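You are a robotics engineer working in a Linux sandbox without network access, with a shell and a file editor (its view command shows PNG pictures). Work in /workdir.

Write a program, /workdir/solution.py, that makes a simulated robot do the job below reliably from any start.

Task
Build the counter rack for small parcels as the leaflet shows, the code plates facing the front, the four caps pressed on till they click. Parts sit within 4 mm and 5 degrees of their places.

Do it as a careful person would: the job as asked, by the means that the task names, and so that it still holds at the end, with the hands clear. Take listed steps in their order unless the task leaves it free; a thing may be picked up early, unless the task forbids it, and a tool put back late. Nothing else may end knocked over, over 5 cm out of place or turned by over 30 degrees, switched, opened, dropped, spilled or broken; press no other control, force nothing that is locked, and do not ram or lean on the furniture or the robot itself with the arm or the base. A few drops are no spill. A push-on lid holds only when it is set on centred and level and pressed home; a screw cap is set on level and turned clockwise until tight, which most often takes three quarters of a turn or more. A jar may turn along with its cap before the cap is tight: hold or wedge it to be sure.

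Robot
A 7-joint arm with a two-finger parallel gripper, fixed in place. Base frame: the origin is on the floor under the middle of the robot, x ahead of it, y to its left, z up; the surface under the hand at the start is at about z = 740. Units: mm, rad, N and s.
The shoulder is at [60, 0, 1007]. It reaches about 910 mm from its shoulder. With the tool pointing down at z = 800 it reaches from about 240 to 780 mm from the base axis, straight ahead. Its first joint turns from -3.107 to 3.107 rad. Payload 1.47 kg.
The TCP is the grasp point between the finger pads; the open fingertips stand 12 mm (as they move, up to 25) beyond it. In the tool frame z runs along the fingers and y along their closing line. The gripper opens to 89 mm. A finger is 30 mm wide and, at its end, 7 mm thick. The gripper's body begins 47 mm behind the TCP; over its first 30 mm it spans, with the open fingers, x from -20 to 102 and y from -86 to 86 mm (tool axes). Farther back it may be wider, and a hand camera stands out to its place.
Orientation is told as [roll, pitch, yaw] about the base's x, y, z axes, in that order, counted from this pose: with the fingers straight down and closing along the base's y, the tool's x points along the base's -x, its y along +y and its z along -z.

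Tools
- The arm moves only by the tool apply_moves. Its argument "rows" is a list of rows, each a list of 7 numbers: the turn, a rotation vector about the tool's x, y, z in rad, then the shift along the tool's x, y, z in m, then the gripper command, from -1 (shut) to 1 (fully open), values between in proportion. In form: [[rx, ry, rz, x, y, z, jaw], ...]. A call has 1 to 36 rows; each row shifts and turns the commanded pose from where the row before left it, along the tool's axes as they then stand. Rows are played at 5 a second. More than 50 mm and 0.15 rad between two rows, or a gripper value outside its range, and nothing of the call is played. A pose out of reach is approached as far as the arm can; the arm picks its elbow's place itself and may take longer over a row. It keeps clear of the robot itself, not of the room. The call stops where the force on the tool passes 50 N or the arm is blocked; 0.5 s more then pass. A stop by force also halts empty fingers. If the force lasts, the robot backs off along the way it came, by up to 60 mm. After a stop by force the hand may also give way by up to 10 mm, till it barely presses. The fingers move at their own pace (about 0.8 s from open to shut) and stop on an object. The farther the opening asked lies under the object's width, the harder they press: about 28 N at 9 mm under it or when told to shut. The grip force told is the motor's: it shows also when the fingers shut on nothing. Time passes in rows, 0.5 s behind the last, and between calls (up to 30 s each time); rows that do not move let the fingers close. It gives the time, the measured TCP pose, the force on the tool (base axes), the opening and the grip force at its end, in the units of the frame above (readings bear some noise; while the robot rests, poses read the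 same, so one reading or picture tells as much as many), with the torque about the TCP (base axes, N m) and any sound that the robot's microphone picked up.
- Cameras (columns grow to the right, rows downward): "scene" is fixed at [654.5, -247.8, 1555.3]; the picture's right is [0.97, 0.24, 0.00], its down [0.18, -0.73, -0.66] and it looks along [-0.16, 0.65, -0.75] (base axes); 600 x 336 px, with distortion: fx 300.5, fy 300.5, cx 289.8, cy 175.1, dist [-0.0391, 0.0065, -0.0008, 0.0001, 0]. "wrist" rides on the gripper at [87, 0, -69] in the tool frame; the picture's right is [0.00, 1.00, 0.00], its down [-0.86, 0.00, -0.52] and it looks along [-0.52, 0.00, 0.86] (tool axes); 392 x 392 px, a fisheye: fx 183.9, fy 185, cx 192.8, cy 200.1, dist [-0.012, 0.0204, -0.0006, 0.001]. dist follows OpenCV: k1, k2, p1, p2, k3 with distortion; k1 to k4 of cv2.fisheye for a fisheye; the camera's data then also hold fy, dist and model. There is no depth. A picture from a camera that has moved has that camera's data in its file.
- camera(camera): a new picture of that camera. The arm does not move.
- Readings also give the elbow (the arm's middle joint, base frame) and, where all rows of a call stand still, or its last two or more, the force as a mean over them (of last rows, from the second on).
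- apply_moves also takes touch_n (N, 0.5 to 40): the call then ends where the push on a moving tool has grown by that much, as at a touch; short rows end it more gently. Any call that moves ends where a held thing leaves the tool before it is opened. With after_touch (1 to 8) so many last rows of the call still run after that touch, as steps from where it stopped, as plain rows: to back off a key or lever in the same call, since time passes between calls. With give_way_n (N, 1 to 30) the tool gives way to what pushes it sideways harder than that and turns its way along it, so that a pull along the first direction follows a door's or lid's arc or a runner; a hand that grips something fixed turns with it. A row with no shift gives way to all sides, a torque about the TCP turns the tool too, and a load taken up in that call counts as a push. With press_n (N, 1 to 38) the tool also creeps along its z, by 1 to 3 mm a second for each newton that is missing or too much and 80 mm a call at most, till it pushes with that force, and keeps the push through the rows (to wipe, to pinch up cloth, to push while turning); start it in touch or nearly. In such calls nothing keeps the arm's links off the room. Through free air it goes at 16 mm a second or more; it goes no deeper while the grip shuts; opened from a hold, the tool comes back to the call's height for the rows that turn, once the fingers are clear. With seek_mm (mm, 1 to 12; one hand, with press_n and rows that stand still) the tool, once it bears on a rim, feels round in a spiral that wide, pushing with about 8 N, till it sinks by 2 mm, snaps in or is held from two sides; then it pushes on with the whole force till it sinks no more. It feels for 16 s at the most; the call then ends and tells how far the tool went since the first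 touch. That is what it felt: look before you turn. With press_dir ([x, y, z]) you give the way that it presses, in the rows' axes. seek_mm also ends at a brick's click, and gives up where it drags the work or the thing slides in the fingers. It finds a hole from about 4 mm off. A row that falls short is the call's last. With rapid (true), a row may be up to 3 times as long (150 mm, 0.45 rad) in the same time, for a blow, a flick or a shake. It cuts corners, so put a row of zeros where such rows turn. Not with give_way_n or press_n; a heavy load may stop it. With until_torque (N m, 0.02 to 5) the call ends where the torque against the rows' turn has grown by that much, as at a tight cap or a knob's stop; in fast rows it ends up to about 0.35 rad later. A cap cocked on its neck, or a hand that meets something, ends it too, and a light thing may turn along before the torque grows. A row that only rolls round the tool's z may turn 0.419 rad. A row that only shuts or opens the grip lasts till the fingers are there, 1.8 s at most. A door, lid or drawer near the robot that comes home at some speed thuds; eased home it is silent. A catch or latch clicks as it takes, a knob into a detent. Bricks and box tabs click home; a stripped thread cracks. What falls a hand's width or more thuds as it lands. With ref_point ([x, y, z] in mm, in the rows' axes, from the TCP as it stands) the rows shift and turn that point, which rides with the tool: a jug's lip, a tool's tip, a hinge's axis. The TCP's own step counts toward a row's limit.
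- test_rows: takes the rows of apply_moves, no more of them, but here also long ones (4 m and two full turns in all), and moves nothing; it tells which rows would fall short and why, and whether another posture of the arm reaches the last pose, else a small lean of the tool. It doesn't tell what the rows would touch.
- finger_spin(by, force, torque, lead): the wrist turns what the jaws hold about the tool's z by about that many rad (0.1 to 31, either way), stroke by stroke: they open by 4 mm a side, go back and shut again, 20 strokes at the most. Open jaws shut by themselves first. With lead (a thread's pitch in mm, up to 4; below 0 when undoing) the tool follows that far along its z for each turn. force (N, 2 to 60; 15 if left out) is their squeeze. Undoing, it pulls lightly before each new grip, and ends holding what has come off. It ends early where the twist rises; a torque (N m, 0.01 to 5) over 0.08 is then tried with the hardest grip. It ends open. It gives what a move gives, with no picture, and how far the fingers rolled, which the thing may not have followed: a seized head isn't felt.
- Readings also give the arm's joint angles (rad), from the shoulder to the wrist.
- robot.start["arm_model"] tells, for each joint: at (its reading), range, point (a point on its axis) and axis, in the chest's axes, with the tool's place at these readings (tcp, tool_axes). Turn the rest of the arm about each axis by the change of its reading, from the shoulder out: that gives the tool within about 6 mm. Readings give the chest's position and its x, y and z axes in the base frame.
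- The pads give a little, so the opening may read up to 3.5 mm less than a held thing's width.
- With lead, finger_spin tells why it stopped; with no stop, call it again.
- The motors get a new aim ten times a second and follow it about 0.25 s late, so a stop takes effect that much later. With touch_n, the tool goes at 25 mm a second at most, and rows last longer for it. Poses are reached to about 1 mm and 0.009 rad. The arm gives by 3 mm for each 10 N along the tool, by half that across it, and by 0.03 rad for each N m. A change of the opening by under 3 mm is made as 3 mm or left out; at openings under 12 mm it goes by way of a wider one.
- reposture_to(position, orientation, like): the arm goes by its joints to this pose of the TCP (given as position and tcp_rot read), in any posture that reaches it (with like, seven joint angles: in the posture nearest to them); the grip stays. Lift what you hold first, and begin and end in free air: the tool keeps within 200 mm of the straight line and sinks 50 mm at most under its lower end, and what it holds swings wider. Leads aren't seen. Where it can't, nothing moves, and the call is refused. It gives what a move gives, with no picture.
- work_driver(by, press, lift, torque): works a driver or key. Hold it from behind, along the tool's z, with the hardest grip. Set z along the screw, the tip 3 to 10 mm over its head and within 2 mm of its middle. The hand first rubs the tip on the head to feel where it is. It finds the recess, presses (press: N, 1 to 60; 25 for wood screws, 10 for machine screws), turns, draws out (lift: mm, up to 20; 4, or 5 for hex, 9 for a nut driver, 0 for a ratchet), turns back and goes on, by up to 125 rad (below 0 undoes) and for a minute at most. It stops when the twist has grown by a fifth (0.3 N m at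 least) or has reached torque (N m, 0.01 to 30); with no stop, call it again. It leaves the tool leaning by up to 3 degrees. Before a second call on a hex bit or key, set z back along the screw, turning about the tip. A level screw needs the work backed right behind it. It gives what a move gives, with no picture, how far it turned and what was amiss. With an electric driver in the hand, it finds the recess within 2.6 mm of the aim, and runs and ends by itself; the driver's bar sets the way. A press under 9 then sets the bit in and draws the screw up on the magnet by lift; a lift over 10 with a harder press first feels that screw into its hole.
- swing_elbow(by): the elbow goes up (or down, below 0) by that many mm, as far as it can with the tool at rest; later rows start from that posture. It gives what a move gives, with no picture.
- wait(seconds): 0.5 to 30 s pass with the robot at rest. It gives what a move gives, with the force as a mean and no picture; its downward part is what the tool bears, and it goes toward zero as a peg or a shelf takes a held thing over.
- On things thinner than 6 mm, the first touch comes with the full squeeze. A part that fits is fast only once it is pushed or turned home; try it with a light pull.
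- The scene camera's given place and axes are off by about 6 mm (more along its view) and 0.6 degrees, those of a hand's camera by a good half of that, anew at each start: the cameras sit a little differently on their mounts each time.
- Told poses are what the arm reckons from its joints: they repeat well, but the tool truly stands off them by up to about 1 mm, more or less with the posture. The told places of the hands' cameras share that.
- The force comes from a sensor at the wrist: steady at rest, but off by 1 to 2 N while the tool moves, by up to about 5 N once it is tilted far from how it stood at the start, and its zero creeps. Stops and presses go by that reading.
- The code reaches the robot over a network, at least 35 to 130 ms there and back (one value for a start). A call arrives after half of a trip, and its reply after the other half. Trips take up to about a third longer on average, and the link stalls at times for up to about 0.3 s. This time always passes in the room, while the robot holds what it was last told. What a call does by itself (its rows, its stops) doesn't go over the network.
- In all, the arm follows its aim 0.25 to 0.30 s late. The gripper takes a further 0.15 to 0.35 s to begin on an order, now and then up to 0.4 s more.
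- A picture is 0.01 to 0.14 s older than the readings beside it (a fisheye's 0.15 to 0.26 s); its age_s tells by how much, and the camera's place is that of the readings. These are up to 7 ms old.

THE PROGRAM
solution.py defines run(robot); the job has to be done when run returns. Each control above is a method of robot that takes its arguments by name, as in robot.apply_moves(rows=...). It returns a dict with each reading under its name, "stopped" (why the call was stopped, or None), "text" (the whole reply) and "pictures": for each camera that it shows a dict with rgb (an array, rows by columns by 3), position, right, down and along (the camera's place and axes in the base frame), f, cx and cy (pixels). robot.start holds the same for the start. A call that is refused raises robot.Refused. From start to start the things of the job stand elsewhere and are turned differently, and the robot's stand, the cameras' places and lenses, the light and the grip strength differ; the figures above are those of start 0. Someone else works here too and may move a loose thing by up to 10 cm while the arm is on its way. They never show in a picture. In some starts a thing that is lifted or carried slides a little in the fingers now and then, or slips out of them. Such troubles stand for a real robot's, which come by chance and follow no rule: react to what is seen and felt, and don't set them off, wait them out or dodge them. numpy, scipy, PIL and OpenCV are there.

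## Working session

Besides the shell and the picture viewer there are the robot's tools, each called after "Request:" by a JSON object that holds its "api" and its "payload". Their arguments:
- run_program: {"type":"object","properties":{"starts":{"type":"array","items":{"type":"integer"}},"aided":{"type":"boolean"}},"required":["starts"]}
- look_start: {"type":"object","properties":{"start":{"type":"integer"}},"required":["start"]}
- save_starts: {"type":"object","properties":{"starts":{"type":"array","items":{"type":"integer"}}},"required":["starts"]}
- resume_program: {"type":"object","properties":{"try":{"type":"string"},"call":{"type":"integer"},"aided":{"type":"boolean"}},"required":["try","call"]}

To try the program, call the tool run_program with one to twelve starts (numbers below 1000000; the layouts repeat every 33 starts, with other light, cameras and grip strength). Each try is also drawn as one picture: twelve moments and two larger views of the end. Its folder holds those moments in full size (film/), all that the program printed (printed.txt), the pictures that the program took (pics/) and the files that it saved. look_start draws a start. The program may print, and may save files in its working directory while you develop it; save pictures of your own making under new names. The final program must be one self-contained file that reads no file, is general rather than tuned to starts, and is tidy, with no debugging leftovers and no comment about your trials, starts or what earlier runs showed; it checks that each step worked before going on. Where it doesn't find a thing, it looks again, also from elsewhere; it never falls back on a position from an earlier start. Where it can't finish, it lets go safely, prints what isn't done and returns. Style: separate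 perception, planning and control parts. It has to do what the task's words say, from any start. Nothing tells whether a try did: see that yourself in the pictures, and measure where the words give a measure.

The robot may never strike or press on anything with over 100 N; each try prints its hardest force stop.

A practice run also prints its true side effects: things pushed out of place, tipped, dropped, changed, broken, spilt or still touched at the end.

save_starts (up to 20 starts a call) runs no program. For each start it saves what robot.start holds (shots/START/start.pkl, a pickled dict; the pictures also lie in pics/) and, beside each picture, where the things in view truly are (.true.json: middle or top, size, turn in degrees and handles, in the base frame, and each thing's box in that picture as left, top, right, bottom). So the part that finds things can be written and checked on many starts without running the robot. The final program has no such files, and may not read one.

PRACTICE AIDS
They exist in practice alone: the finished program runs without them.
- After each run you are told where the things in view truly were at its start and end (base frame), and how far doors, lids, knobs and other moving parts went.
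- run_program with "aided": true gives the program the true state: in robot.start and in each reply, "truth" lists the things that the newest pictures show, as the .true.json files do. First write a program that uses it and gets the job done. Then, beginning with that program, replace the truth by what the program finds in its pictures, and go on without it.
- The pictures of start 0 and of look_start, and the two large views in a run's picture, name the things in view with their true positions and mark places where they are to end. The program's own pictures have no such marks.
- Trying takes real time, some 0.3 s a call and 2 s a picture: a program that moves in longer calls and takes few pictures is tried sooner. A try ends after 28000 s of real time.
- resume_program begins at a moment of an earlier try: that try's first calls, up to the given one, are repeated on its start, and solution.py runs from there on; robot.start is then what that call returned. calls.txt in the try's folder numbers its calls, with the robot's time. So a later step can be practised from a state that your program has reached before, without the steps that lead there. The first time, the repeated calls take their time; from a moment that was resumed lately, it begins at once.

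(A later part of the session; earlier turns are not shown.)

```bash
cd /workdir && cat src/10_* src/20_*
```

```text
"""Builds the counter rack: finds each part in the pictures, picks it up and fits it in its place.

Lengths are in mm, angles in rad, forces in N; a pose is a 4 x 4 matrix.
"""
import collections
import contextlib
import copy
import functools
import itertools

import cv2
import numpy as np
from scipy.spatial.transform import Rotation

# ======================================================================================
# Geometry
# ======================================================================================

TABLE_Z = 740.0
X, Y, Z = np.eye(3)
SIDES = (X, Y, -X, -Y)
QUARTER = np.pi / 2
FINGERS_DOWN = np.diag([-1.0, 1.0, -1.0])


def turn(vector):
    return Rotation.from_rotvec(vector).as_matrix()


def turn_vector(rotation):
    return Rotation.from_matrix(rotation).as_rotvec()


def pose(position=(0, 0, 0), rotation=None):
    result = np.eye(4)
    result[:3, 3] = position
    if rotation is not None:
        result[:3, :3] = rotation
    return result


def flat_pose(x, y, z, yaw=0.0):
    return pose((x, y, z), turn(Z * yaw))


def inverse(a):
    return np.linalg.inv(a)


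def apply(a, points):
    return np.asarray(points, float) @ a[:3, :3].T + a[:3, 3]


def shifted(a, shift):
    """The pose moved by a shift in the axes of its parent frame."""
    return pose(a[:3, 3] + shift, a[:3, :3])


def nudged(a, twist):
    """The pose moved by (shift, turn) in its own axes."""
    return a @ pose(twist[:3], turn(twist[3:]))


def twist_between(a, b):
    step = inverse(a) @ b
    return np.r_[step[:3, 3], turn_vector(step[:3, :3])]


def gap(a, b):
    """Distance and angle between two poses."""
    twist = twist_between(a, b)
    return np.linalg.norm(twist[:3]), np.linalg.norm(twist[3:])


def between(a, b, share):
    return nudged(a, twist_between(a, b) * share)


def yaw_of(a):
    return np.arctan2(a[1, 0], a[0, 0])


def lean_of(a):
    return np.arccos(np.clip(a[2, 2], -1, 1))


def unit(vectors):
    return vectors / (np.linalg.norm(vectors, axis=-1, keepdims=True) + 1e-12)


class Shape:
    """A solid made of six-sided blocks, with its edges cut into short pieces.

    `holes` are the middles and outward normals of dark round holes in its upright faces.
    """

    FACES = np.array([(0, 1, 2), (4, 6, 5), (0, 4, 1), (2, 3, 6), (0, 2, 4), (1, 5, 3)])
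    EDGES = [(a, a | bit) for a in range(8) for bit in (1, 2, 4) if not a & bit]

    HOLE_RADIUS = 2.25

    def __init__(self, blocks, piece=6.0, holes=()):
        self.blocks, self.holes = blocks, np.reshape([middle for middle, _ in holes], (-1, 3))
        self.corners = np.array([corners for corners, _ in blocks], float)
        self.colours = np.array([colour for _, colour in blocks], float)
        a, b, c = (self.corners[:, self.FACES[:, i]] for i in range(3))
        self.normals = unit(np.cross(b - a, c - a))
        self.offsets = (self.normals * a).sum(-1)
        self.low = self.corners.min((0, 1))
        self.high = self.corners.max((0, 1))
        self.middle, self.size = (self.low + self.high) / 2, np.linalg.norm(self.high - self.low)
        middles, spans = [], []
        for corners in self.corners:
            for i, j in self.EDGES:
                span = corners[j] - corners[i]
                count = int(np.ceil(np.linalg.norm(span) / piece - 1e-6))
                middles += [corners[i] + span * (k + 0.5) / count for k in range(count)]
                spans += [span / max(count, 1)] * count
        for middle, normal in holes:
            for outward in (Z, -Z, np.cross(Z, normal), np.cross(normal, Z)):
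                middles.append(middle + outward * self.HOLE_RADIUS)
                spans.append(np.cross(outward, normal) * 3)
        _, first = np.unique(np.round(middles, 2) + 0.0, axis=0, return_index=True)
        first = first[np.linalg.norm(np.array(spans)[first], axis=1) > 2.9]
        self.edge_points, self.edge_spans = np.array(middles)[first], np.array(spans)[first]

    def cast(self, origin, directions):
        """Depth, block and face of the first hit of each ray; the depth of a miss is infinite."""
        count = len(directions)
        depth, block, face = np.full(count, np.inf), np.zeros(count, int), np.zeros(count, int)
        with np.errstate(divide="ignore", invalid="ignore"):
            a, b = (self.low - origin) / directions, (self.high - origin) / directions
            rays = np.flatnonzero(np.maximum(a, b).min(1) >= np.minimum(a, b).max(1).clip(0))
            if len(rays) == 0:
                return depth, block, face
            slope = np.einsum("bfk,rk->fbr", self.normals, directions[rays], optimize=True)
            reach = (self.offsets - self.normals @ origin).T[..., None] / slope
        entries = np.where(slope < 0, reach, -np.inf)
        entry, leave = entries.max(0), np.where(slope >= 0, reach, np.inf).min(0)
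        entry[~((entry <= leave) & (entry > 0))] = np.inf
        first, index = entry.argmin(0), np.arange(len(rays))
        depth[rays], block[rays] = entry[first, index], first
        face[rays] = entries[:, first, index].argmax(0)
        return depth, block, face

    def in_hole(self, points, margin=0.0):
        return (np.linalg.norm(points[:, None] - self.holes, axis=-1) < self.HOLE_RADIUS + margin).any(1)

    def skin(self):
        """Points all over the blocks' faces."""
        points = []
        for corners in self.corners:
            sides = corners[[4, 2, 1]] - corners[0]
            shares = [np.linspace(0, 1, int(length / 7) + 2) for length in np.linalg.norm(sides, axis=1)]
            grid = np.stack(np.meshgrid(*shares), -1).reshape(-1, 3)
            points.append(corners[0] + grid[((grid == 0) | (grid == 1)).any(1)] @ sides)
        return np.concatenate(points)

    def core(self):
        """Points spread evenly through the solid, counted from its middle."""
        random, sides = np.random.default_rng(0), self.corners[:, [4, 2, 1]] - self.corners[:, :1]
        volumes = np.abs(np.linalg.det(sides))
        blocks = np.searchsorted(volumes.cumsum() / volumes.sum(), np.linspace(0.005, 0.995, 100))
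        return self.corners[blocks, 0] + (random.random((100, 1, 3)) @ sides[blocks])[:, 0] - self.middle


def block(xs, ys, zs, colour, foot_inset=(0, 0), top_inset=(0, 0)):
    """A box over three ranges (a single number spans both ways), its foot or top drawn in along x and y."""
    xs, ys, zs = ((-r, r) if np.isscalar(r) else sorted(r) for r in (xs, ys, zs))
    insets = (foot_inset, top_inset)
    corners = [(xs[i] + (1 - 2 * i) * insets[k][0], ys[j] + (1 - 2 * j) * insets[k][1], zs[k])
               for i, j, k in itertools.product((0, 1), repeat=3)]
    return [(corners, colour)]


def bevelled(x, y, height, colour, inset):
    """An upright box whose foot and top are both drawn in."""
    rise = max(inset)
    return (block(x, y, (0, rise), colour, foot_inset=inset) + block(x, y, (rise, height - rise), colour)
            + block(x, y, (height - rise, height), colour, top_inset=inset))


def tube(x, y, inner, wall, zs, colour):
    """Four upright walls round an opening with the given half sizes."""
    (a, b), walls = inner, []
    for side in (-1, 1):
        walls += block((x - a - wall, x + a + wall), (y + side * b, y + side * (b + wall)), zs, colour)
        walls += block((x + side * a, x + side * (a + wall)), (y - b, y + b), zs, colour)
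    return walls



# ======================================================================================
# The kit and the hand. Each part has its origin in the middle of its foot, x along the rack,
# y towards the rack's back and z up, as it sits in the finished rack.
# ======================================================================================

TABLE = (92, 106, 86)
LILAC = (118, 116, 128)
RED = (137, 52, 43)
WHITE = (160, 160, 160)
STEEL = (165, 163, 160)
BLUE = (38, 56, 86)
YELLOW = (145, 112, 28)
GREEN = (66, 115, 80)
PURPLE = (78, 52, 95)
BROWN = (95, 79, 70)
CREAM = (185, 182, 164)
DARK = (54, 55, 55)

POST_X, POST_Y = 125.2, 62.2
CORNERS = list(itertools.product((-1, 1), repeat=2))
DECK, SOCKET_TOP, SLOT_TOP = 16.0, 44.0, 26.5
LOWER_SLOTS, UPPER_SLOTS = (-56.25, 0.0, 56.25), (-38.0, 38.0)
BASE_POCKET_Y, BEAM_POCKET_Y = -74.2, -12.2
POST_LENGTH, COLLAR_TOP = 175.0, 84.0
BEAM_HEIGHT, LEDGE_TOP, POCKET_FLOOR, POCKET_TOP = 26.0, 16.0, 3.0, 13.2
PANEL_DECK, PANEL_HEIGHT = 8.2, 19.0
CAP_HEIGHT, CAP_DEPTH = 14.5, 10.0
TRAY_DECK, TRAY_TOP, STAND_DECK, STAND_TOP = 5.0, 14.5, 5.0, 27.5
TRAY_SLOTS = (-80.0, -40.0, 0.0, 40.0, 80.0)
TRAY_POCKETS = ((-52.0, -115.3), (52.0, -115.3))
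STAND_SOCKETS = [(26.0 * i, 28.0 * j) for i, j in CORNERS]
MAX_OPENING = 89.0


def base_blocks():
    blocks = block(142, 82, (0, DECK - 0.4), LILAC)
    for i, j in CORNERS:
        blocks += tube(i * POST_X, j * POST_Y, (10.2, 10.2), 2.5, (DECK - 0.4, SOCKET_TOP), LILAC)
    for x in LOWER_SLOTS:
        blocks += tube(x, 0, (3.2, 52.2), 2.4, (DECK - 0.4, SLOT_TOP), LILAC)
    return blocks + tube(0, BASE_POCKET_Y, (33.6, 3.4), 2.0, (DECK - 0.4, 25.8), LILAC)


def sleeve_blocks(height, colour):
    return [b for x in (-POST_X, POST_X) for b in tube(x, 0, (8.9, 8.9), 3.0, (0, height), colour)]


def beam_blocks(colour):
    """A bar with a sleeve at each end and a ledge for the shelf on its +y side."""
    return (sleeve_blocks(BEAM_HEIGHT, colour) + block(113.3, 5.9, (0.2, BEAM_HEIGHT - 0.2), colour)
            + block(113.3, (5.9, 13), (12.5, LEDGE_TOP - 0.2), colour))


def front_beam_blocks():
    return beam_blocks(RED) + tube(0, BEAM_POCKET_Y, (33.7, 2.95), 2.0, (0.4, POCKET_TOP), LILAC)


def panel_blocks():
    ribs = [b for x in UPPER_SLOTS for b in tube(x, 0, (3.1, 52), 2.6, (PANEL_DECK, PANEL_HEIGHT), LILAC)]
    return block(112.2, 55.3, (0, 3), LILAC, foot_inset=(3, 3)) + block(112.2, 55.3, (3, PANEL_DECK), LILAC) + ribs


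def post_blocks():
    return bevelled(8, 8, POST_LENGTH, STEEL, (3, 3)) + block(11, 11, (COLLAR_TOP - 2, COLLAR_TOP), STEEL)


def wire_back_blocks():
    blocks = sleeve_blocks(33.5, BLUE) + block(30, 4, (32, 52), BLUE)
    blocks += block(113.3, 1.7, (3, 6.5), BLUE) + block(110, 0.9, (26.5, 28.3), BLUE)
    for side in (-1, 1):
        blocks += block((30 * side, 112 * side), 1.7, (48.5, 52), BLUE)
        blocks += block((108.5 * side, 112 * side), 1.7, (6.5, 48.5), BLUE)
    for x in range(-100, 101, 20):
        blocks += block((x - 0.9, x + 0.9), 0.9, (6.5, 48.5), BLUE)
    return blocks


def plate_blocks(colour):
    """A code plate, with its label on the -y face."""
    return bevelled(32, 1.95, 36, colour, (1.8, 0)) + block(26.5, (-2.0, -1.95), (14, 32), WHITE)


def cap_blocks():
    return block(11.5, 11.5, (0, 13.3), DARK) + block(11.5, 11.5, (13.3, CAP_HEIGHT), DARK, top_inset=(1.2, 1.2))


def tray_blocks():
    blocks = block(97.6, (-139.5, 60), (0, TRAY_DECK), BROWN)
    for x in TRAY_SLOTS:
        blocks += tube(x, 0, (3.6, 53.5), 2.2, (TRAY_DECK, TRAY_TOP), BROWN)
    for x, y in TRAY_POCKETS:
        blocks += tube(x, y, (35, 4.2), 2.2, (TRAY_DECK, TRAY_TOP), BROWN)
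    return blocks


def stand_blocks():
    blocks = block(46, 48, (0, STAND_DECK), BROWN)
    for x, y in STAND_SOCKETS:
        blocks += tube(x, y, (10.7, 10.7), 3.3, (STAND_DECK, STAND_TOP), BROWN)
    return blocks


def placed_blocks(blocks, places):
    return [(apply(at, corners), colour) for at in places for corners, colour in blocks]


def leaflet_blocks():
    strips = [b for z in range(0, 297, 27) for b in block(210, 1.5, (z, z + 27), CREAM)]
    return placed_blocks(strips, [pose(rotation=turn(X * -0.47))])


class Grip:
    """A place for the fingers: a point on the part's surface, with z out of it and y along the closing line."""

    def __init__(self, point, across, width, depths, out=Z):
        self.at = pose(point, np.c_[np.cross(across, out), across, out])
        self.width, self.depths = width, depths


def card_handles(along, length, height, thickness):
    """Grips for a flat part that has tumbled: by its faces from any edge, and by its edges from either face."""
    normal, grips = np.cross(Z, along), []
    for side in (-1, 1):
        for station in (0, length / 2 - 18, 18 - length / 2):
            grips += [Grip(along * station + Z * height * (side > 0), normal, thickness, (20, 9), Z * side),
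                      Grip(along * station + Z * height / 2 + normal * side * thickness / 2, Z, height,
                           (thickness - 1.2,), normal * side)]
        for level in (height / 2, height - 12):
            grips.append(Grip(along * side * length / 2 + Z * level, normal, thickness, (20, 9), along * side))
            if length < MAX_OPENING - 15:
                grips.append(Grip(Z * level + normal * side * thickness / 2, along, length, (thickness - 1.2,),
                                  normal * side))
    return grips


class Kind:
    """A kind of thing: its shape, the turns that leave it the same, and how it can be gripped and laid down.

    `grips` suit it as it comes and `handles` serve where they do not; `lies` are turns in which it stays on a table.
    """

    def __init__(self, name, blocks, turns=1, grips=(), handles=(), lies=(0 * X,), stencil=None, piece=6.0, holes=()):
        self.name, self.shape, self.grips, self.handles = name, Shape(blocks, piece, holes), list(grips), list(handles)
        self.symmetries = [flat_pose(0, 0, 0, 2 * np.pi * k / turns) for k in range(turns)]
        self.lies = [turn(vector) for vector in lies]
        self.stencil = stencil or [b for b in blocks if b[1] == blocks[0][1]]


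def beam_kind(name, blocks):
    handles = [Grip((x, side * 5.9, BEAM_HEIGHT / 2), Z, BEAM_HEIGHT, (13,), Y * side)
               for x in (0, -50, 50) for side in (-1, 1)]
    return Kind(name, blocks, 1, [Grip((x, 0, BEAM_HEIGHT), Y, 11.8, (8.5,)) for x in (0, -25, 25)],
                handles + [Grip((x, 0, 0), Y, 11.8, (11,), -Z) for x in (-55, 55)], (0 * X, X * QUARTER, -X * QUARTER))


def plate_kind(name, colour):
    return Kind(name, plate_blocks(colour), 1, [Grip((0, 0, 36), Y, 3.9, (22, 16, 9))], card_handles(X, 64, 36, 3.9),
                (X * QUARTER, -X * QUARTER))


BASE = Kind("base", base_blocks(), 1, [Grip((x, 0, SLOT_TOP), X, 11.2, (9,)) for x in LOWER_SLOTS])
FRONT_BEAM, REAR_BEAM = beam_kind("front beam", front_beam_blocks()), beam_kind("rear beam", beam_blocks(WHITE))
GREEN_PLATE, PURPLE_PLATE = plate_kind("green code plate", GREEN), plate_kind("purple code plate", PURPLE)
PANEL = Kind("shelf panel", panel_blocks(), 2, [Grip((x, 0, PANEL_HEIGHT), X, 11.4, (9,)) for x in UPPER_SLOTS])
POST = Kind("post", post_blocks(), 4, [Grip(Z * POST_LENGTH, across, 16, (48, 34)) for across in (X, Y)],
            [Grip(side * 8 + Z * z, np.cross(Z, side), 16, (14,), side) for side in SIDES for z in (20, 45, 125, 155)]
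            + [Grip(0 * Z, across, 16, (34,), -Z) for across in (X, Y)], [X * QUARTER],
            holes=[(side * 8 + Z * z, side) for side in SIDES for z in range(26, 159, 12)])
WIRE_BACK = Kind("wire back", wire_back_blocks(), 2, [Grip((x, 0, 52), Y, 8, (19,)) for x in (0, -15, 15)],
                 [Grip((x, 0, 33.5), Y, 23.8, (22,)) for x in (-POST_X, POST_X)])
DIVIDER = Kind("divider", bevelled(1.5, 50, 46, YELLOW, (0, 3.8)), 2,
               [Grip((0, y, 46), X, 3.1, (31, 22)) for y in (0, -20, 20)], card_handles(Y, 100, 46, 3.1), [Y * QUARTER])
CAP = Kind("cap", cap_blocks(), 4, [Grip(Z * CAP_HEIGHT, across, 23, (11.5,)) for across in (X, Y)],
           [Grip(side * 11.5 + Z * CAP_HEIGHT / 2, across, width, (15,), side)
            for side in SIDES for across, width in ((np.cross(Z, side), 23), (Z, CAP_HEIGHT))]
           + [Grip(side * offset + Z * CAP_HEIGHT * (end > 0), np.cross(Z, side), 23, (12.5,), Z * end)
              for side in SIDES for offset, end in ((0, -1), (11.5, -1), (11.5, 1))], (0 * X, X * QUARTER), piece=4.0)
CAP_TOP = [Grip(Z * CAP_HEIGHT, across, 0, (0.01,)) for across in (X, Y)]

TRAY = Kind("tray", tray_blocks(), stencil=block(97, (-139, -60), (0, 8), BROWN) + block(85, 52, (5, 50), YELLOW))
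STAND = Kind("stand", stand_blocks(), 2, stencil=block(46, 48, (0, STAND_TOP), BROWN))
TRESTLE = Kind("trestle", block((-75.5, -64.5), 45, (0, 14.8), BROWN) + block((64.5, 75.5), 45, (0, 14.8), BROWN)
               + block(64.5, 8, (0, 4), BROWN), 2)
LEAFLET = Kind("leaflet", leaflet_blocks(), piece=12.0,
               stencil=block(208, (0, 30), (0, 1), CREAM) + block(240, (-30, 0), (0, 1), TABLE)
               + block((215, 240), 30, (0, 1), TABLE) + block((-240, -215), 30, (0, 1), TABLE))
HOLDERS = (BASE, LEAFLET, TRAY, STAND)
KIT = {PANEL: 1, FRONT_BEAM: 1, REAR_BEAM: 1, WIRE_BACK: 1, POST: 4, DIVIDER: 5, GREEN_PLATE: 1, PURPLE_PLATE: 1, CAP: 4}
CONTENTS = {TRAY: [(DIVIDER, flat_pose(x, 0, TRAY_DECK)) for x in TRAY_SLOTS],
            STAND: [(POST, flat_pose(x, y, STAND_DECK)) for x, y in STAND_SOCKETS]}


def fingertip_reach(opening):
    """How far the fingertips stand beyond the TCP."""
    return np.interp(opening, (0, 30, 44, 67, MAX_OPENING), (25, 25, 24, 19.8, 12.5))


@functools.cache
def hand_shape(opening):
    """Fingers, links, body, camera and wrist in the tool frame."""
    tip, inner = fingertip_reach(opening), opening / 2
    blocks = (block(21, 52, (-77, -47), WHITE) + block(38, 54, (-150, -77), WHITE)
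              + block(50, 50, (-290, -150), WHITE) + block((-58, -38), 30, (-135, -77), DARK)
              + block((72, 104), 22, (-105, -49), DARK) + block((38, 72), 10, (-135, -85), DARK))
    for side in (-1, 1):
        for near, far, thickness in ((0, 20, 7), (20, 36, 10), (36, 43, 13), (43, 56, 19)):
            blocks += block(15, (side * inner, side * (inner + thickness)), (tip - far, tip - near), DARK)
        blocks += block(18, (side * inner, side * (inner + 34)), (-47, min(tip - 56, -44)), DARK)
        blocks += block(18, (side * 52, side * max(inner + 42, 66)), (-100, -47), DARK)
    return Shape(blocks, piece=8.0)


class Body:
    """A thing at a pose: in the base frame or, while it is held, in the tool frame."""

    def __init__(self, kind, at, held=False, shape=None, carrier=None):
        self.kind, self.shape, self.pose, self.held, self.carrier = kind, shape or kind.shape, at, held, carrier

    @property
    def middle(self):
        return apply(self.pose, self.shape.middle)
```

```bash
cd /workdir && cat src/30_* src/35_* src/40_*
```

```text
# ======================================================================================
# Perception: cameras and the fit of shapes to the edges in their pictures
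# ======================================================================================

CAMERA_MOUNT = pose((86.8, 0.0, -69.3), turn(np.array([-0.4262, -0.4262, 1.5290])))
LUMA = np.array([0.299, 0.587, 0.114], np.float32)
SIDE_SHADE = 0.55
FISHEYE_RADIUS = 190.0
PIXEL_NOISE = 0.5
ARM_SLACK = np.repeat([0.35, 0.0005], 3)
MOUNT_SPREAD = np.repeat([3.5, 0.007], 3)


class View:
    """One picture of the wrist camera, with that camera and the hand as they then stood."""

    def __init__(self, picture, opening, mount):
        self.image = picture["rgb"].astype(np.float32)
        self.focus = np.array([picture["f"], picture["fy"]])
        self.centre = np.array([picture["cx"], picture["cy"]])
        self.distortion = np.array(picture["dist"], float)
        axes = np.array([picture["right"], picture["down"], picture["along"]]).T
        self.told = pose(picture["position"], Rotation.from_matrix(axes).as_matrix())
        self.tool = self.told @ inverse(CAMERA_MOUNT)
        self.mount = mount
        self.slack = np.zeros(6)
        self.hand = Body(None, np.eye(4), True, hand_shape(round(opening)))

    @property
    def camera(self):
        return nudged(self.told, self.mount + self.slack)

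    def place(self, body):
        """The body's pose as the camera has it; what is held shares the slack of the arm."""
        if not body.held:
            return body.pose
        return self.camera @ inverse(nudged(self.told, self.mount)) @ self.tool @ body.pose

    def bent(self, angle):
        """How far from the picture's middle the fisheye shows an angle off its axis, in focal lengths."""
        square, k = np.minimum(angle, 1.3) ** 2, self.distortion
        return angle * (1 + square * (k[0] + square * (k[1] + square * (k[2] + square * k[3]))))

    def pixels(self, local):
        """Pixels of points given in the camera's own frame."""
        radius = np.hypot(local[..., 0], local[..., 1]) + 1e-9
        return local[..., :2] * (self.bent(np.arctan2(radius, local[..., 2])) / radius)[..., None] * self.focus + self.centre

    def project(self, points):
        return self.pixels(apply(inverse(self.camera), points))

    def rays(self, pixels):
        """The lines of sight of the pixels, in the base frame."""
        flat, angles = (pixels - self.centre) / self.focus, np.linspace(0, 1.7, 200)
        angle = np.interp(np.linalg.norm(flat, axis=-1, keepdims=True), self.bent(angles), angles)
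        return np.concatenate([unit(flat) * np.sin(angle), np.cos(angle)], -1) @ self.camera[:3, :3].T

    def shows(self, pixels, margin=3.0):
        inside = ((pixels > margin) & (pixels < np.array(self.image.shape[1::-1]) - 1 - margin)).all(-1)
        return inside & (np.linalg.norm(pixels - self.centre, axis=-1) < FISHEYE_RADIUS - margin)

    def sample(self, pixels, image=None):
        """The picture's values at any array of pixels."""
        image = self.image if image is None else image
        flat = pixels.reshape(-1, 2).astype(np.float32)
        count = len(flat)
        grid = np.resize(flat, (count // 1024 + 1, 1024, 2))
        values = cv2.remap(image, grid, None, cv2.INTER_LINEAR, borderMode=cv2.BORDER_REPLICATE)
        return values.reshape(-1, *image.shape[2:])[:count].reshape(*pixels.shape[:-1], *image.shape[2:])

    def render(self, bodies, points):
        """Depth, expected colour and owner (-1: table) along the lines of sight to the points."""
        eye = self.camera[:3, 3]
        directions = unit(points - eye)
        depth = (TABLE_Z - eye[2]) / np.minimum(directions[:, 2], -1e-3)
        colour, owner = np.tile(np.array(TABLE, float), (len(points), 1)), np.full(len(points), -1)
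        for index, body in enumerate(bodies):
            at = self.place(body)
            origin, rays = apply(inverse(at), eye), directions @ at[:3, :3]
            reach, blocks, faces = body.shape.cast(origin, rays)
            hit = reach < depth
            upward = (body.shape.normals[blocks[hit], faces[hit]] @ at[2, :3]).clip(-0.3, 1)
            shade = SIDE_SHADE + (1 - SIDE_SHADE) * upward
            shade[body.shape.in_hole(origin + rays[hit] * reach[hit, None])] *= 0.3
            colour[hit] = body.shape.colours[blocks[hit]] * shade[:, None]
            depth[hit], owner[hit] = reach[hit], index
        return depth, colour, owner


class Outline:
    """The pieces of a body's edges that a view should show, with the change of colour over each.

    Bright steel mirrors its surroundings, so that the change over its edges is not known and left at zero.
    """

    def __init__(self, view, body, scene):
        self.view, self.body = view, body
        at, eye = view.place(body), view.camera[:3, 3]
        points, spans = body.shape.edge_points, body.shape.edge_spans
        world, along = apply(at, points), spans @ at[:3, :3].T
        length = np.linalg.norm(view.project(world + along / 2) - view.project(world - along / 2), axis=1)
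        keep = view.shows(view.project(world)) & (length > 0.8)
        points, spans, world, along, length = (a[keep] for a in (points, spans, world, along, length))
        across = unit(np.cross(along, world - eye))
        distance = np.linalg.norm(world - eye, axis=1)
        bodies = [body] + [b for b in scene if b is not body] + [view.hand]
        sides = [world + across * (distance * angle)[:, None] for angle in (-3e-4, 3e-4, -5e-3, 5e-3)]
        depth, colour, owner = (a.reshape(4, len(points), *a.shape[1:])
                                for a in view.render(bodies, np.concatenate(sides)))
        keep = ((owner[:2] == 0) & (np.abs(depth[:2] - distance) < 1.0)).any(0)
        keep &= (owner != len(bodies) - 1).all(0)
        shadow = np.where(depth[:2] > distance + 3, 0.8, 1.0)[..., None]
        near, far = colour[:2] * shadow, colour[2:] * shadow
        change = (near[1] - near[0] + far[1] - far[0]) / (near.sum(0) + far.sum(0) + 40) * 2
        mirror = (body.shape.colours == STEEL).all() & ~body.shape.in_hole(points, 0.1)
        change[mirror] = 0
        contrast = np.where(mirror, 0.4, np.linalg.norm(change, axis=1))
        keep &= contrast > 0.2
        self.points, self.spans = points[keep], spans[keep]
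        self.across = across[keep] @ at[:3, :3]
        self.change = change[keep]
        self.weight = np.minimum(contrast[keep], 0.7) / 0.7 * np.minimum(length[keep], 6) / 6

    def __len__(self):
        return len(self.points)

    def locate(self):
        """Pixels of the pieces, with their spans and normals in the picture."""
        to_camera = inverse(self.view.camera) @ self.view.place(self.body)
        middle, ahead, aside = (self.view.pixels(apply(to_camera, self.points + step))
                                for step in (0, self.spans * 0.01, self.across * 0.1))
        span = (ahead - middle) * 100
        normal = unit(span[:, ::-1] * [1, -1])
        return middle, span, normal * np.sign(((aside - middle) * normal).sum(1))[:, None]

    def responses(self, window):
        """How well the picture matches each piece at offsets across it (in half pixels).

        Brightness places an edge sharply; where the two sides differ in hue, the hue tells if it is the right one.
        """
        middle, span, normal = self.locate()
        steps = np.arange(-int(2 * window) - 4, int(2 * window) + 5) / 2
        pixels = (middle[:, None, None] + normal[:, None, None] * steps[:, None, None]
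                  + span[:, None, None] * np.array([-0.3, -0.1, 0.1, 0.3])[:, None])
        profile = self.view.sample(pixels).mean(2)
        light = profile @ LUMA
        slope = 1.7 * (light[:, 4:-2] - light[:, 2:-4]) / (light.mean(1, keepdims=True) + 12)
        hue = self.change - self.change.mean(1, keepdims=True)
        tint = np.linalg.norm(hue, axis=1, keepdims=True) + 1e-6
        jump = 2 * (profile[:, 6:] - profile[:, :-6]) / (profile[:, 6:] + profile[:, :-6] + 20)
        jump = (jump * hue[:, None]).sum(-1) / tint
        by_hue = (jump / (0.4 * tint)).clip(0, 1) * (np.abs(slope) + jump / 4)
        by_light = np.where(self.change.any(1)[:, None], slope * np.sign(self.change @ LUMA)[:, None], np.abs(slope))
        response = by_light + (by_hue - by_light) * ((tint - 0.2) / 0.15).clip(0, 1)
        return steps[3:-3], response * self.view.shows(pixels[:, 3:-3, 0], 0), middle, normal

    def match(self, window):
        """Finds the picture's edge next to each piece."""
        steps, response, middle, self.normal = self.responses(window)
        before, here, after = response[:, :-2], response[:, 1:-1], response[:, 2:]
        peaks = np.where((here >= before) & (here > after), here.clip(0, None), 0)
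        best = (np.sqrt(peaks) * np.exp(-0.7 * (steps[1:-1] / window) ** 2)).argmax(1)
        rows = np.arange(len(self))
        a, b, c = before[rows, best], here[rows, best], after[rows, best]
        self.offset = steps[1:-1][best] + (0.25 * (c - a) / np.maximum(2 * b - a - c, 1e-6)).clip(-0.3, 0.3)
        self.strength = ((peaks[rows, best] - 0.03) / 0.1).clip(0, 1)
        self.found = middle + self.normal * self.offset[:, None]

    def linearise(self):
        """Misses in pixels, and their slopes for a twist of the body and of the camera."""
        to_camera = inverse(self.view.camera) @ self.view.place(self.body)
        local = apply(to_camera, self.points)
        here = self.view.pixels(local)
        slope = np.stack([((self.view.pixels(local + axis * 0.01) - here) * self.normal).sum(1)
                          for axis in np.eye(3)], 1) * 100
        own = slope @ to_camera[:3, :3]
        return (((here - self.found) * self.normal).sum(1), np.c_[own, np.cross(self.points, own)],
                -np.c_[slope, np.cross(local, slope)])

    def agreement(self):
        """Weight of the pieces that lie on an edge of the picture, and of all pieces."""
        self.match(1.5)
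        return (self.weight * self.strength * np.exp(-(self.offset / 0.9) ** 4)).sum(), self.weight.sum()

class Freedom:
    """How far some bodies, as one, may be from where they are thought to be: six spreads about a pivot in the first."""

    def __init__(self, bodies, spread, pivot=np.eye(4)):
        self.bodies, self.spread = bodies, np.array(spread, float)
        self.frame, self.twist = bodies[0].pose @ pivot, np.zeros(6)
        self.pivots = {body: inverse(body.pose) @ self.frame for body in bodies}

    def chain(self, body):
        """The matrix that turns a twist at the pivot into a twist of that body."""
        rotation, position = self.pivots[body][:3, :3], self.pivots[body][:3, 3]
        return np.block([[rotation, np.cross(position, rotation.T).T], [0 * rotation, rotation]])

    def move(self, step):
        self.twist = self.twist + step
        for body, pivot in self.pivots.items():
            body.pose = nudged(self.frame, self.twist) @ inverse(pivot)

    def outlines(self, view, scene):
        scene = self.bodies + [body for body in scene if body not in self.pivots]
        return [outline for outline in (Outline(view, body, scene) for body in self.bodies) if len(outline)]


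def sweep(views, scene, freedom):
    """Tries a grid of poses over the body's freest axes and keeps the one that meets most edges."""
    window, tables, slopes, weights = 16, [], [], []
    for view in views:
        for outline in freedom.outlines(view, scene):
            outline.match(1.5)
            slopes.append(outline.linearise()[1] @ freedom.chain(outline.body))
            tables.append((outline.responses(window)[1] / 0.12).clip(0, 1))
            weights.append(outline.weight)
    if not tables:
        return
    table, slope, weight = (np.concatenate(a).astype(np.float32) for a in (tables, slopes, weights))
    motion = np.sqrt(weight @ slope ** 2 / weight.sum()) * 2.5 * freedom.spread
    finest = max(9, int(np.cbrt(1e7 / len(table)) / 2))
    counts = np.where(motion >= np.sort(motion)[-3], np.minimum(np.floor(motion / 0.6), finest), 0).astype(int)
    shares = np.stack(np.meshgrid(*(np.arange(-n, n + 1) / max(n, 1) for n in counts)), -1).reshape(-1, 6)
    twists = (shares * 2.5 * freedom.spread).astype(np.float32)
    blur = max(0.8, 0.9 * (motion / np.maximum(counts, 1))[counts > 0].max(initial=0))
    table = cv2.GaussianBlur(table * weight[:, None], (0, 0), blur, sigmaY=0.01)
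    table[:, [0, -1]] = 0
    columns = np.rint(2 * twists @ slope.T + table.shape[1] // 2).astype(np.int32).clip(0, table.shape[1] - 1)
    scores = table[np.arange(len(table)), columns].sum(1)
    freedom.move(twists[(scores - 0.2 * (shares ** 2).sum(1)).argmax()])


def fit(views, scene, freedoms, mount_spread=1e-6, windows=(3.0, 2.0, 1.5)):
    """Moves the bodies, and the camera within its slack, until their edges lie on the pictures' edges.

    Returns, for each freedom, the share of its edges that the pictures confirm.
    """
    first_view = 6 * len(freedoms)
    spread = np.concatenate([f.spread for f in freedoms] + [ARM_SLACK] * len(views) + [np.zeros(6) + mount_spread])
    mount, start = views[0].mount, views[0].mount.copy()
    for window in windows:
        outlines = [(i, k, outline) for i, freedom in enumerate(freedoms) for k, view in enumerate(views)
                    for outline in freedom.outlines(view, scene)]
        for _ in range(3):
            state = np.concatenate([f.twist for f in freedoms] + [v.slack for v in views] + [mount - start])
            normal, pull = np.eye(len(spread)), -state / spread
            for i, k, outline in outlines:
                outline.match(window)
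                miss, by_body, by_camera = outline.linearise()
                slope = np.c_[by_body @ freedoms[i].chain(outline.body), by_camera * (not outline.body.held), by_camera]
                index = np.r_[6 * i:6 * i + 6, first_view + 6 * k:first_view + 6 * k + 6, -6:0]
                slope *= spread[index]
                weight = outline.weight * outline.strength / (1 + (miss / (0.35 * window)) ** 2) ** 2 / PIXEL_NOISE ** 2
                normal[np.ix_(index, index)] += slope.T @ (slope * weight[:, None])
                pull[index] -= slope.T @ (miss * weight)
            steps = (np.linalg.solve(normal, pull) * spread).reshape(-1, 6)
            for freedom, step in zip(freedoms, steps):
                freedom.move(step)
            for view, step in zip(views, steps[len(freedoms):]):
                view.slack += step
            mount += steps[-1]
    evidence = np.zeros((len(freedoms), 2))
    for i, _, outline in outlines:
        evidence[i] += outline.agreement()
    for view in views:
        view.slack = np.zeros(6)
    return evidence[:, 0] / (evidence[:, 1] + 2)


def refine(views, scene, bodies, spread, pivot=np.eye(4)):
    """Fits some bodies, as one, from some way off; returns the share of their edges that the pictures confirm."""
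    freedom = Freedom(bodies, spread, pivot)
    sweep(views, scene, freedom)
    return fit(views, scene, [freedom])[0]


def calibrate(views, scene, body):
    """Finds how the camera sits on its mount from views of one body on the table."""
    others = [other for other in scene if other is not body]
    for view in views:
        seen = Body(body.kind, body.pose)
        if refine([view], others, [seen], (6, 6, 4, 0.007, 0.007, 0.015)) > 0.4:
            view.slack = twist_between(view.told, body.pose @ inverse(seen.pose) @ view.camera) - view.mount
    fit(views, scene, [Freedom([body], (10, 10, 0.1, 1e-4, 1e-4, 0.03))], MOUNT_SPREAD, (3.0, 2.0, 1.5, 1.5))


def colour_miss(view, scene, body):
    """How far the picture's colours over a body are from the body's own, whatever the brightness."""
    points = apply(body.pose, body.shape.skin)
    _, expected, owner = view.render([body, *scene, view.hand], points)
    ratio = np.log((view.sample(view.project(points)) + 15) / (expected + 15))[owner == 0]
    return np.abs(ratio - np.median(ratio)).mean() if len(ratio) else np.inf


# ======================================================================================
# Perception: the search for things on the table by their colour and outline
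# ======================================================================================

PALETTE = (TABLE, LILAC, WHITE, RED, BLUE, YELLOW, GREEN, PURPLE, BROWN, CREAM, DARK)
MAP_CORNER, MAP_SIZE = np.array([-150.0, -750.0]), np.array([1200.0, 1800.0])


def map_at(cells, points):
    """The values that a map of the whole area, of any fineness, has under the points."""
    rows, columns = cells.shape
    steps = np.rint((points[..., :2] - MAP_CORNER) * (columns / MAP_SIZE[0])).astype(int)
    return cells[steps[..., 1].clip(0, rows - 1), steps[..., 0].clip(0, columns - 1)]


def colour_shares(image):
    """How much each pixel looks like each colour of the palette, with the table as the grey card."""
    green = (image[..., 1] > 1.1 * image[..., ::2].max(-1)) & (image[..., 1] > 45)
    if green.sum() > 2000:
        image = image * np.array(TABLE, np.float32) / np.median(image[green], axis=0)
    palette = np.array(PALETTE, np.float32)
    square, along = (image ** 2).sum(-1, keepdims=True), image @ palette.T
    darkest = np.where([colour in (RED, BLUE, YELLOW, BROWN, DARK) for colour in PALETTE], 0.45, 0.7)
    lightest = np.where([colour in (RED, BLUE, YELLOW, GREEN, PURPLE) for colour in PALETTE], 1.7, 1.25)
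    scale = np.clip(along / (palette ** 2).sum(1), darkest.astype(np.float32), lightest.astype(np.float32))
    miss = (square - 2 * scale * along + scale ** 2 * (palette ** 2).sum(1)) / (square + 900)
    likeness = (1 + miss / 0.05 ** 2) ** -3
    return likeness / (likeness.sum(-1, keepdims=True) + 1e-3)


class TopMap:
    """Several views laid out as the table seen from above."""

    CELL = 4.0

    def __init__(self, views, table=None):
        self.views = views
        columns, rows = (np.arange(0, size, self.CELL) for size in MAP_SIZE)
        self.grid = np.stack(np.meshgrid(columns, rows, [0.0]), -1)[:, :, 0] + np.r_[MAP_CORNER, 0]
        self.shares = [colour_shares(view.image) for view in views]
        self.weights = [self.weight_of(view) for view in views]
        self.table = self.find_table() if table is None else table

    def weight_of(self, view):
        points = self.grid[::3, ::3] + Z * (TABLE_Z + 15)
        hidden = view.render([view.hand], points.reshape(-1, 3))[2].reshape(points.shape[:2]) >= 0
        clear = cv2.erode((view.shows(view.project(points)) & ~hidden).astype(np.float32), np.ones((3, 3)))
        weight = clear * (400 / np.linalg.norm(points - view.camera[:3, 3], axis=-1)) ** 4
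        return cv2.resize(weight.astype(np.float32), self.grid.shape[1::-1])

    def layer(self, colour, heights):
        """The share of a colour over each cell, as a mean over the heights and the views."""
        total = np.zeros(self.grid.shape[:2], np.float32)
        for view, shares, weight in zip(self.views, self.shares, self.weights):
            image, seen = shares[..., PALETTE.index(WHITE if colour == STEEL else colour)].copy(), weight > 0
            for height in heights:
                total[seen] += weight[seen] * view.sample(view.project(self.grid[seen] + Z * height), image)
        return total / (len(heights) * (sum(self.weights) + 0.01))

    def find_table(self):
        """The cells of the table: the rectangle whose sides lie along the sharpest borders of its colour."""
        green = cv2.morphologyEx((self.layer(TABLE, [TABLE_Z]) > 0.7).astype(np.uint8), cv2.MORPH_OPEN, np.ones((5, 5)))

        def profile(angle):
            steps = np.rint(self.grid @ turn(Z * angle)[:, 0] / (2 * self.CELL)).astype(int)
            steps -= steps.min()
            return steps, np.bincount(steps[green > 0], minlength=steps.max() + 1)

        angle = max(np.radians(np.arange(0.5, 90)),
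                    key=lambda a: sum((np.diff(profile(a + b)[1]) ** 2).sum() for b in (0, QUARTER)))
        table = np.ones_like(green)
        for steps, counts in (profile(angle), profile(angle + QUARTER)):
            full = np.flatnonzero(counts >= 0.25 * counts.max())
            table &= (steps >= full[0]) & (steps <= full[-1])
        return table

    def footprint(self, corners, origin, size):
        """The share of each cell that lies under the blocks, in a grid of that origin and size."""
        fine = np.zeros(4 * np.array(size), np.uint8)
        for points in corners:
            pixels = np.rint((points[:, :2] - origin) * 4 / self.CELL + 1.5).astype(np.int32)
            cv2.fillConvexPoly(fine, cv2.convexHull(pixels), 1)
        return cv2.resize(fine.astype(np.float32), size[::-1], interpolation=cv2.INTER_AREA)

    def kernel(self, corners, rim):
        """Positive on the blocks' footprint and negative on a rim round it."""
        half = int(np.linalg.norm(corners[..., :2], axis=-1).max() / self.CELL) + 5
        inside = self.footprint(corners, -half * self.CELL, (2 * half + 1,) * 2)
        ring = cv2.dilate(inside, np.ones((9, 9))) - cv2.dilate(inside, np.ones((3, 3)))
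        return inside / inside.sum() - rim * ring / ring.sum()

    def candidates(self, kind, rest, count, taken):
        """The likeliest (score, pose) of a thing that lies as in `rest`, away from the bodies in `taken`."""
        free = self.table.astype(np.float32)
        for body in taken:
            free *= 1 - self.footprint(apply(body.pose, body.shape.corners), MAP_CORNER, free.shape)
        colours = sorted({colour for _, colour in kind.stencil})
        groups = [apply(rest, [corners for corners, own in kind.stencil if own == colour]) for colour in colours]
        radius = max(np.linalg.norm(corners[..., :2], axis=-1).max() for corners in groups)
        yaws = np.arange(0, 2 * np.pi if len(colours) > 1 else np.pi, min(0.26, 8 / radius))
        scores = np.zeros((len(yaws), *free.shape), np.float32)
        for colour, corners in zip(colours, groups):
            low, high = corners[..., 2].min(), corners[..., 2].max()
            layer = self.layer(colour, low + (high - low) * np.array([0.15, 0.5, 0.85])) * free / len(colours)
            for score, yaw in zip(scores, yaws):
                kernel = self.kernel(corners @ turn(Z * yaw).T, rim=len(colours) == 1)
                score += cv2.filter2D(layer, -1, kernel, borderType=cv2.BORDER_CONSTANT)
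        best, found = scores.max(0), []
        while len(found) < count and best.max() > 0.1:
            row, column = np.unravel_index(best.argmax(), best.shape)
            x, y, _ = self.grid[row, column]
            found.append((best[row, column], flat_pose(x, y, 0, yaws[scores[:, row, column].argmax()]) @ rest))
            cv2.circle(best, (int(column), int(row)), int(np.clip(0.3 * radius, 20, 40) / self.CELL), 0, -1)
        return found
```

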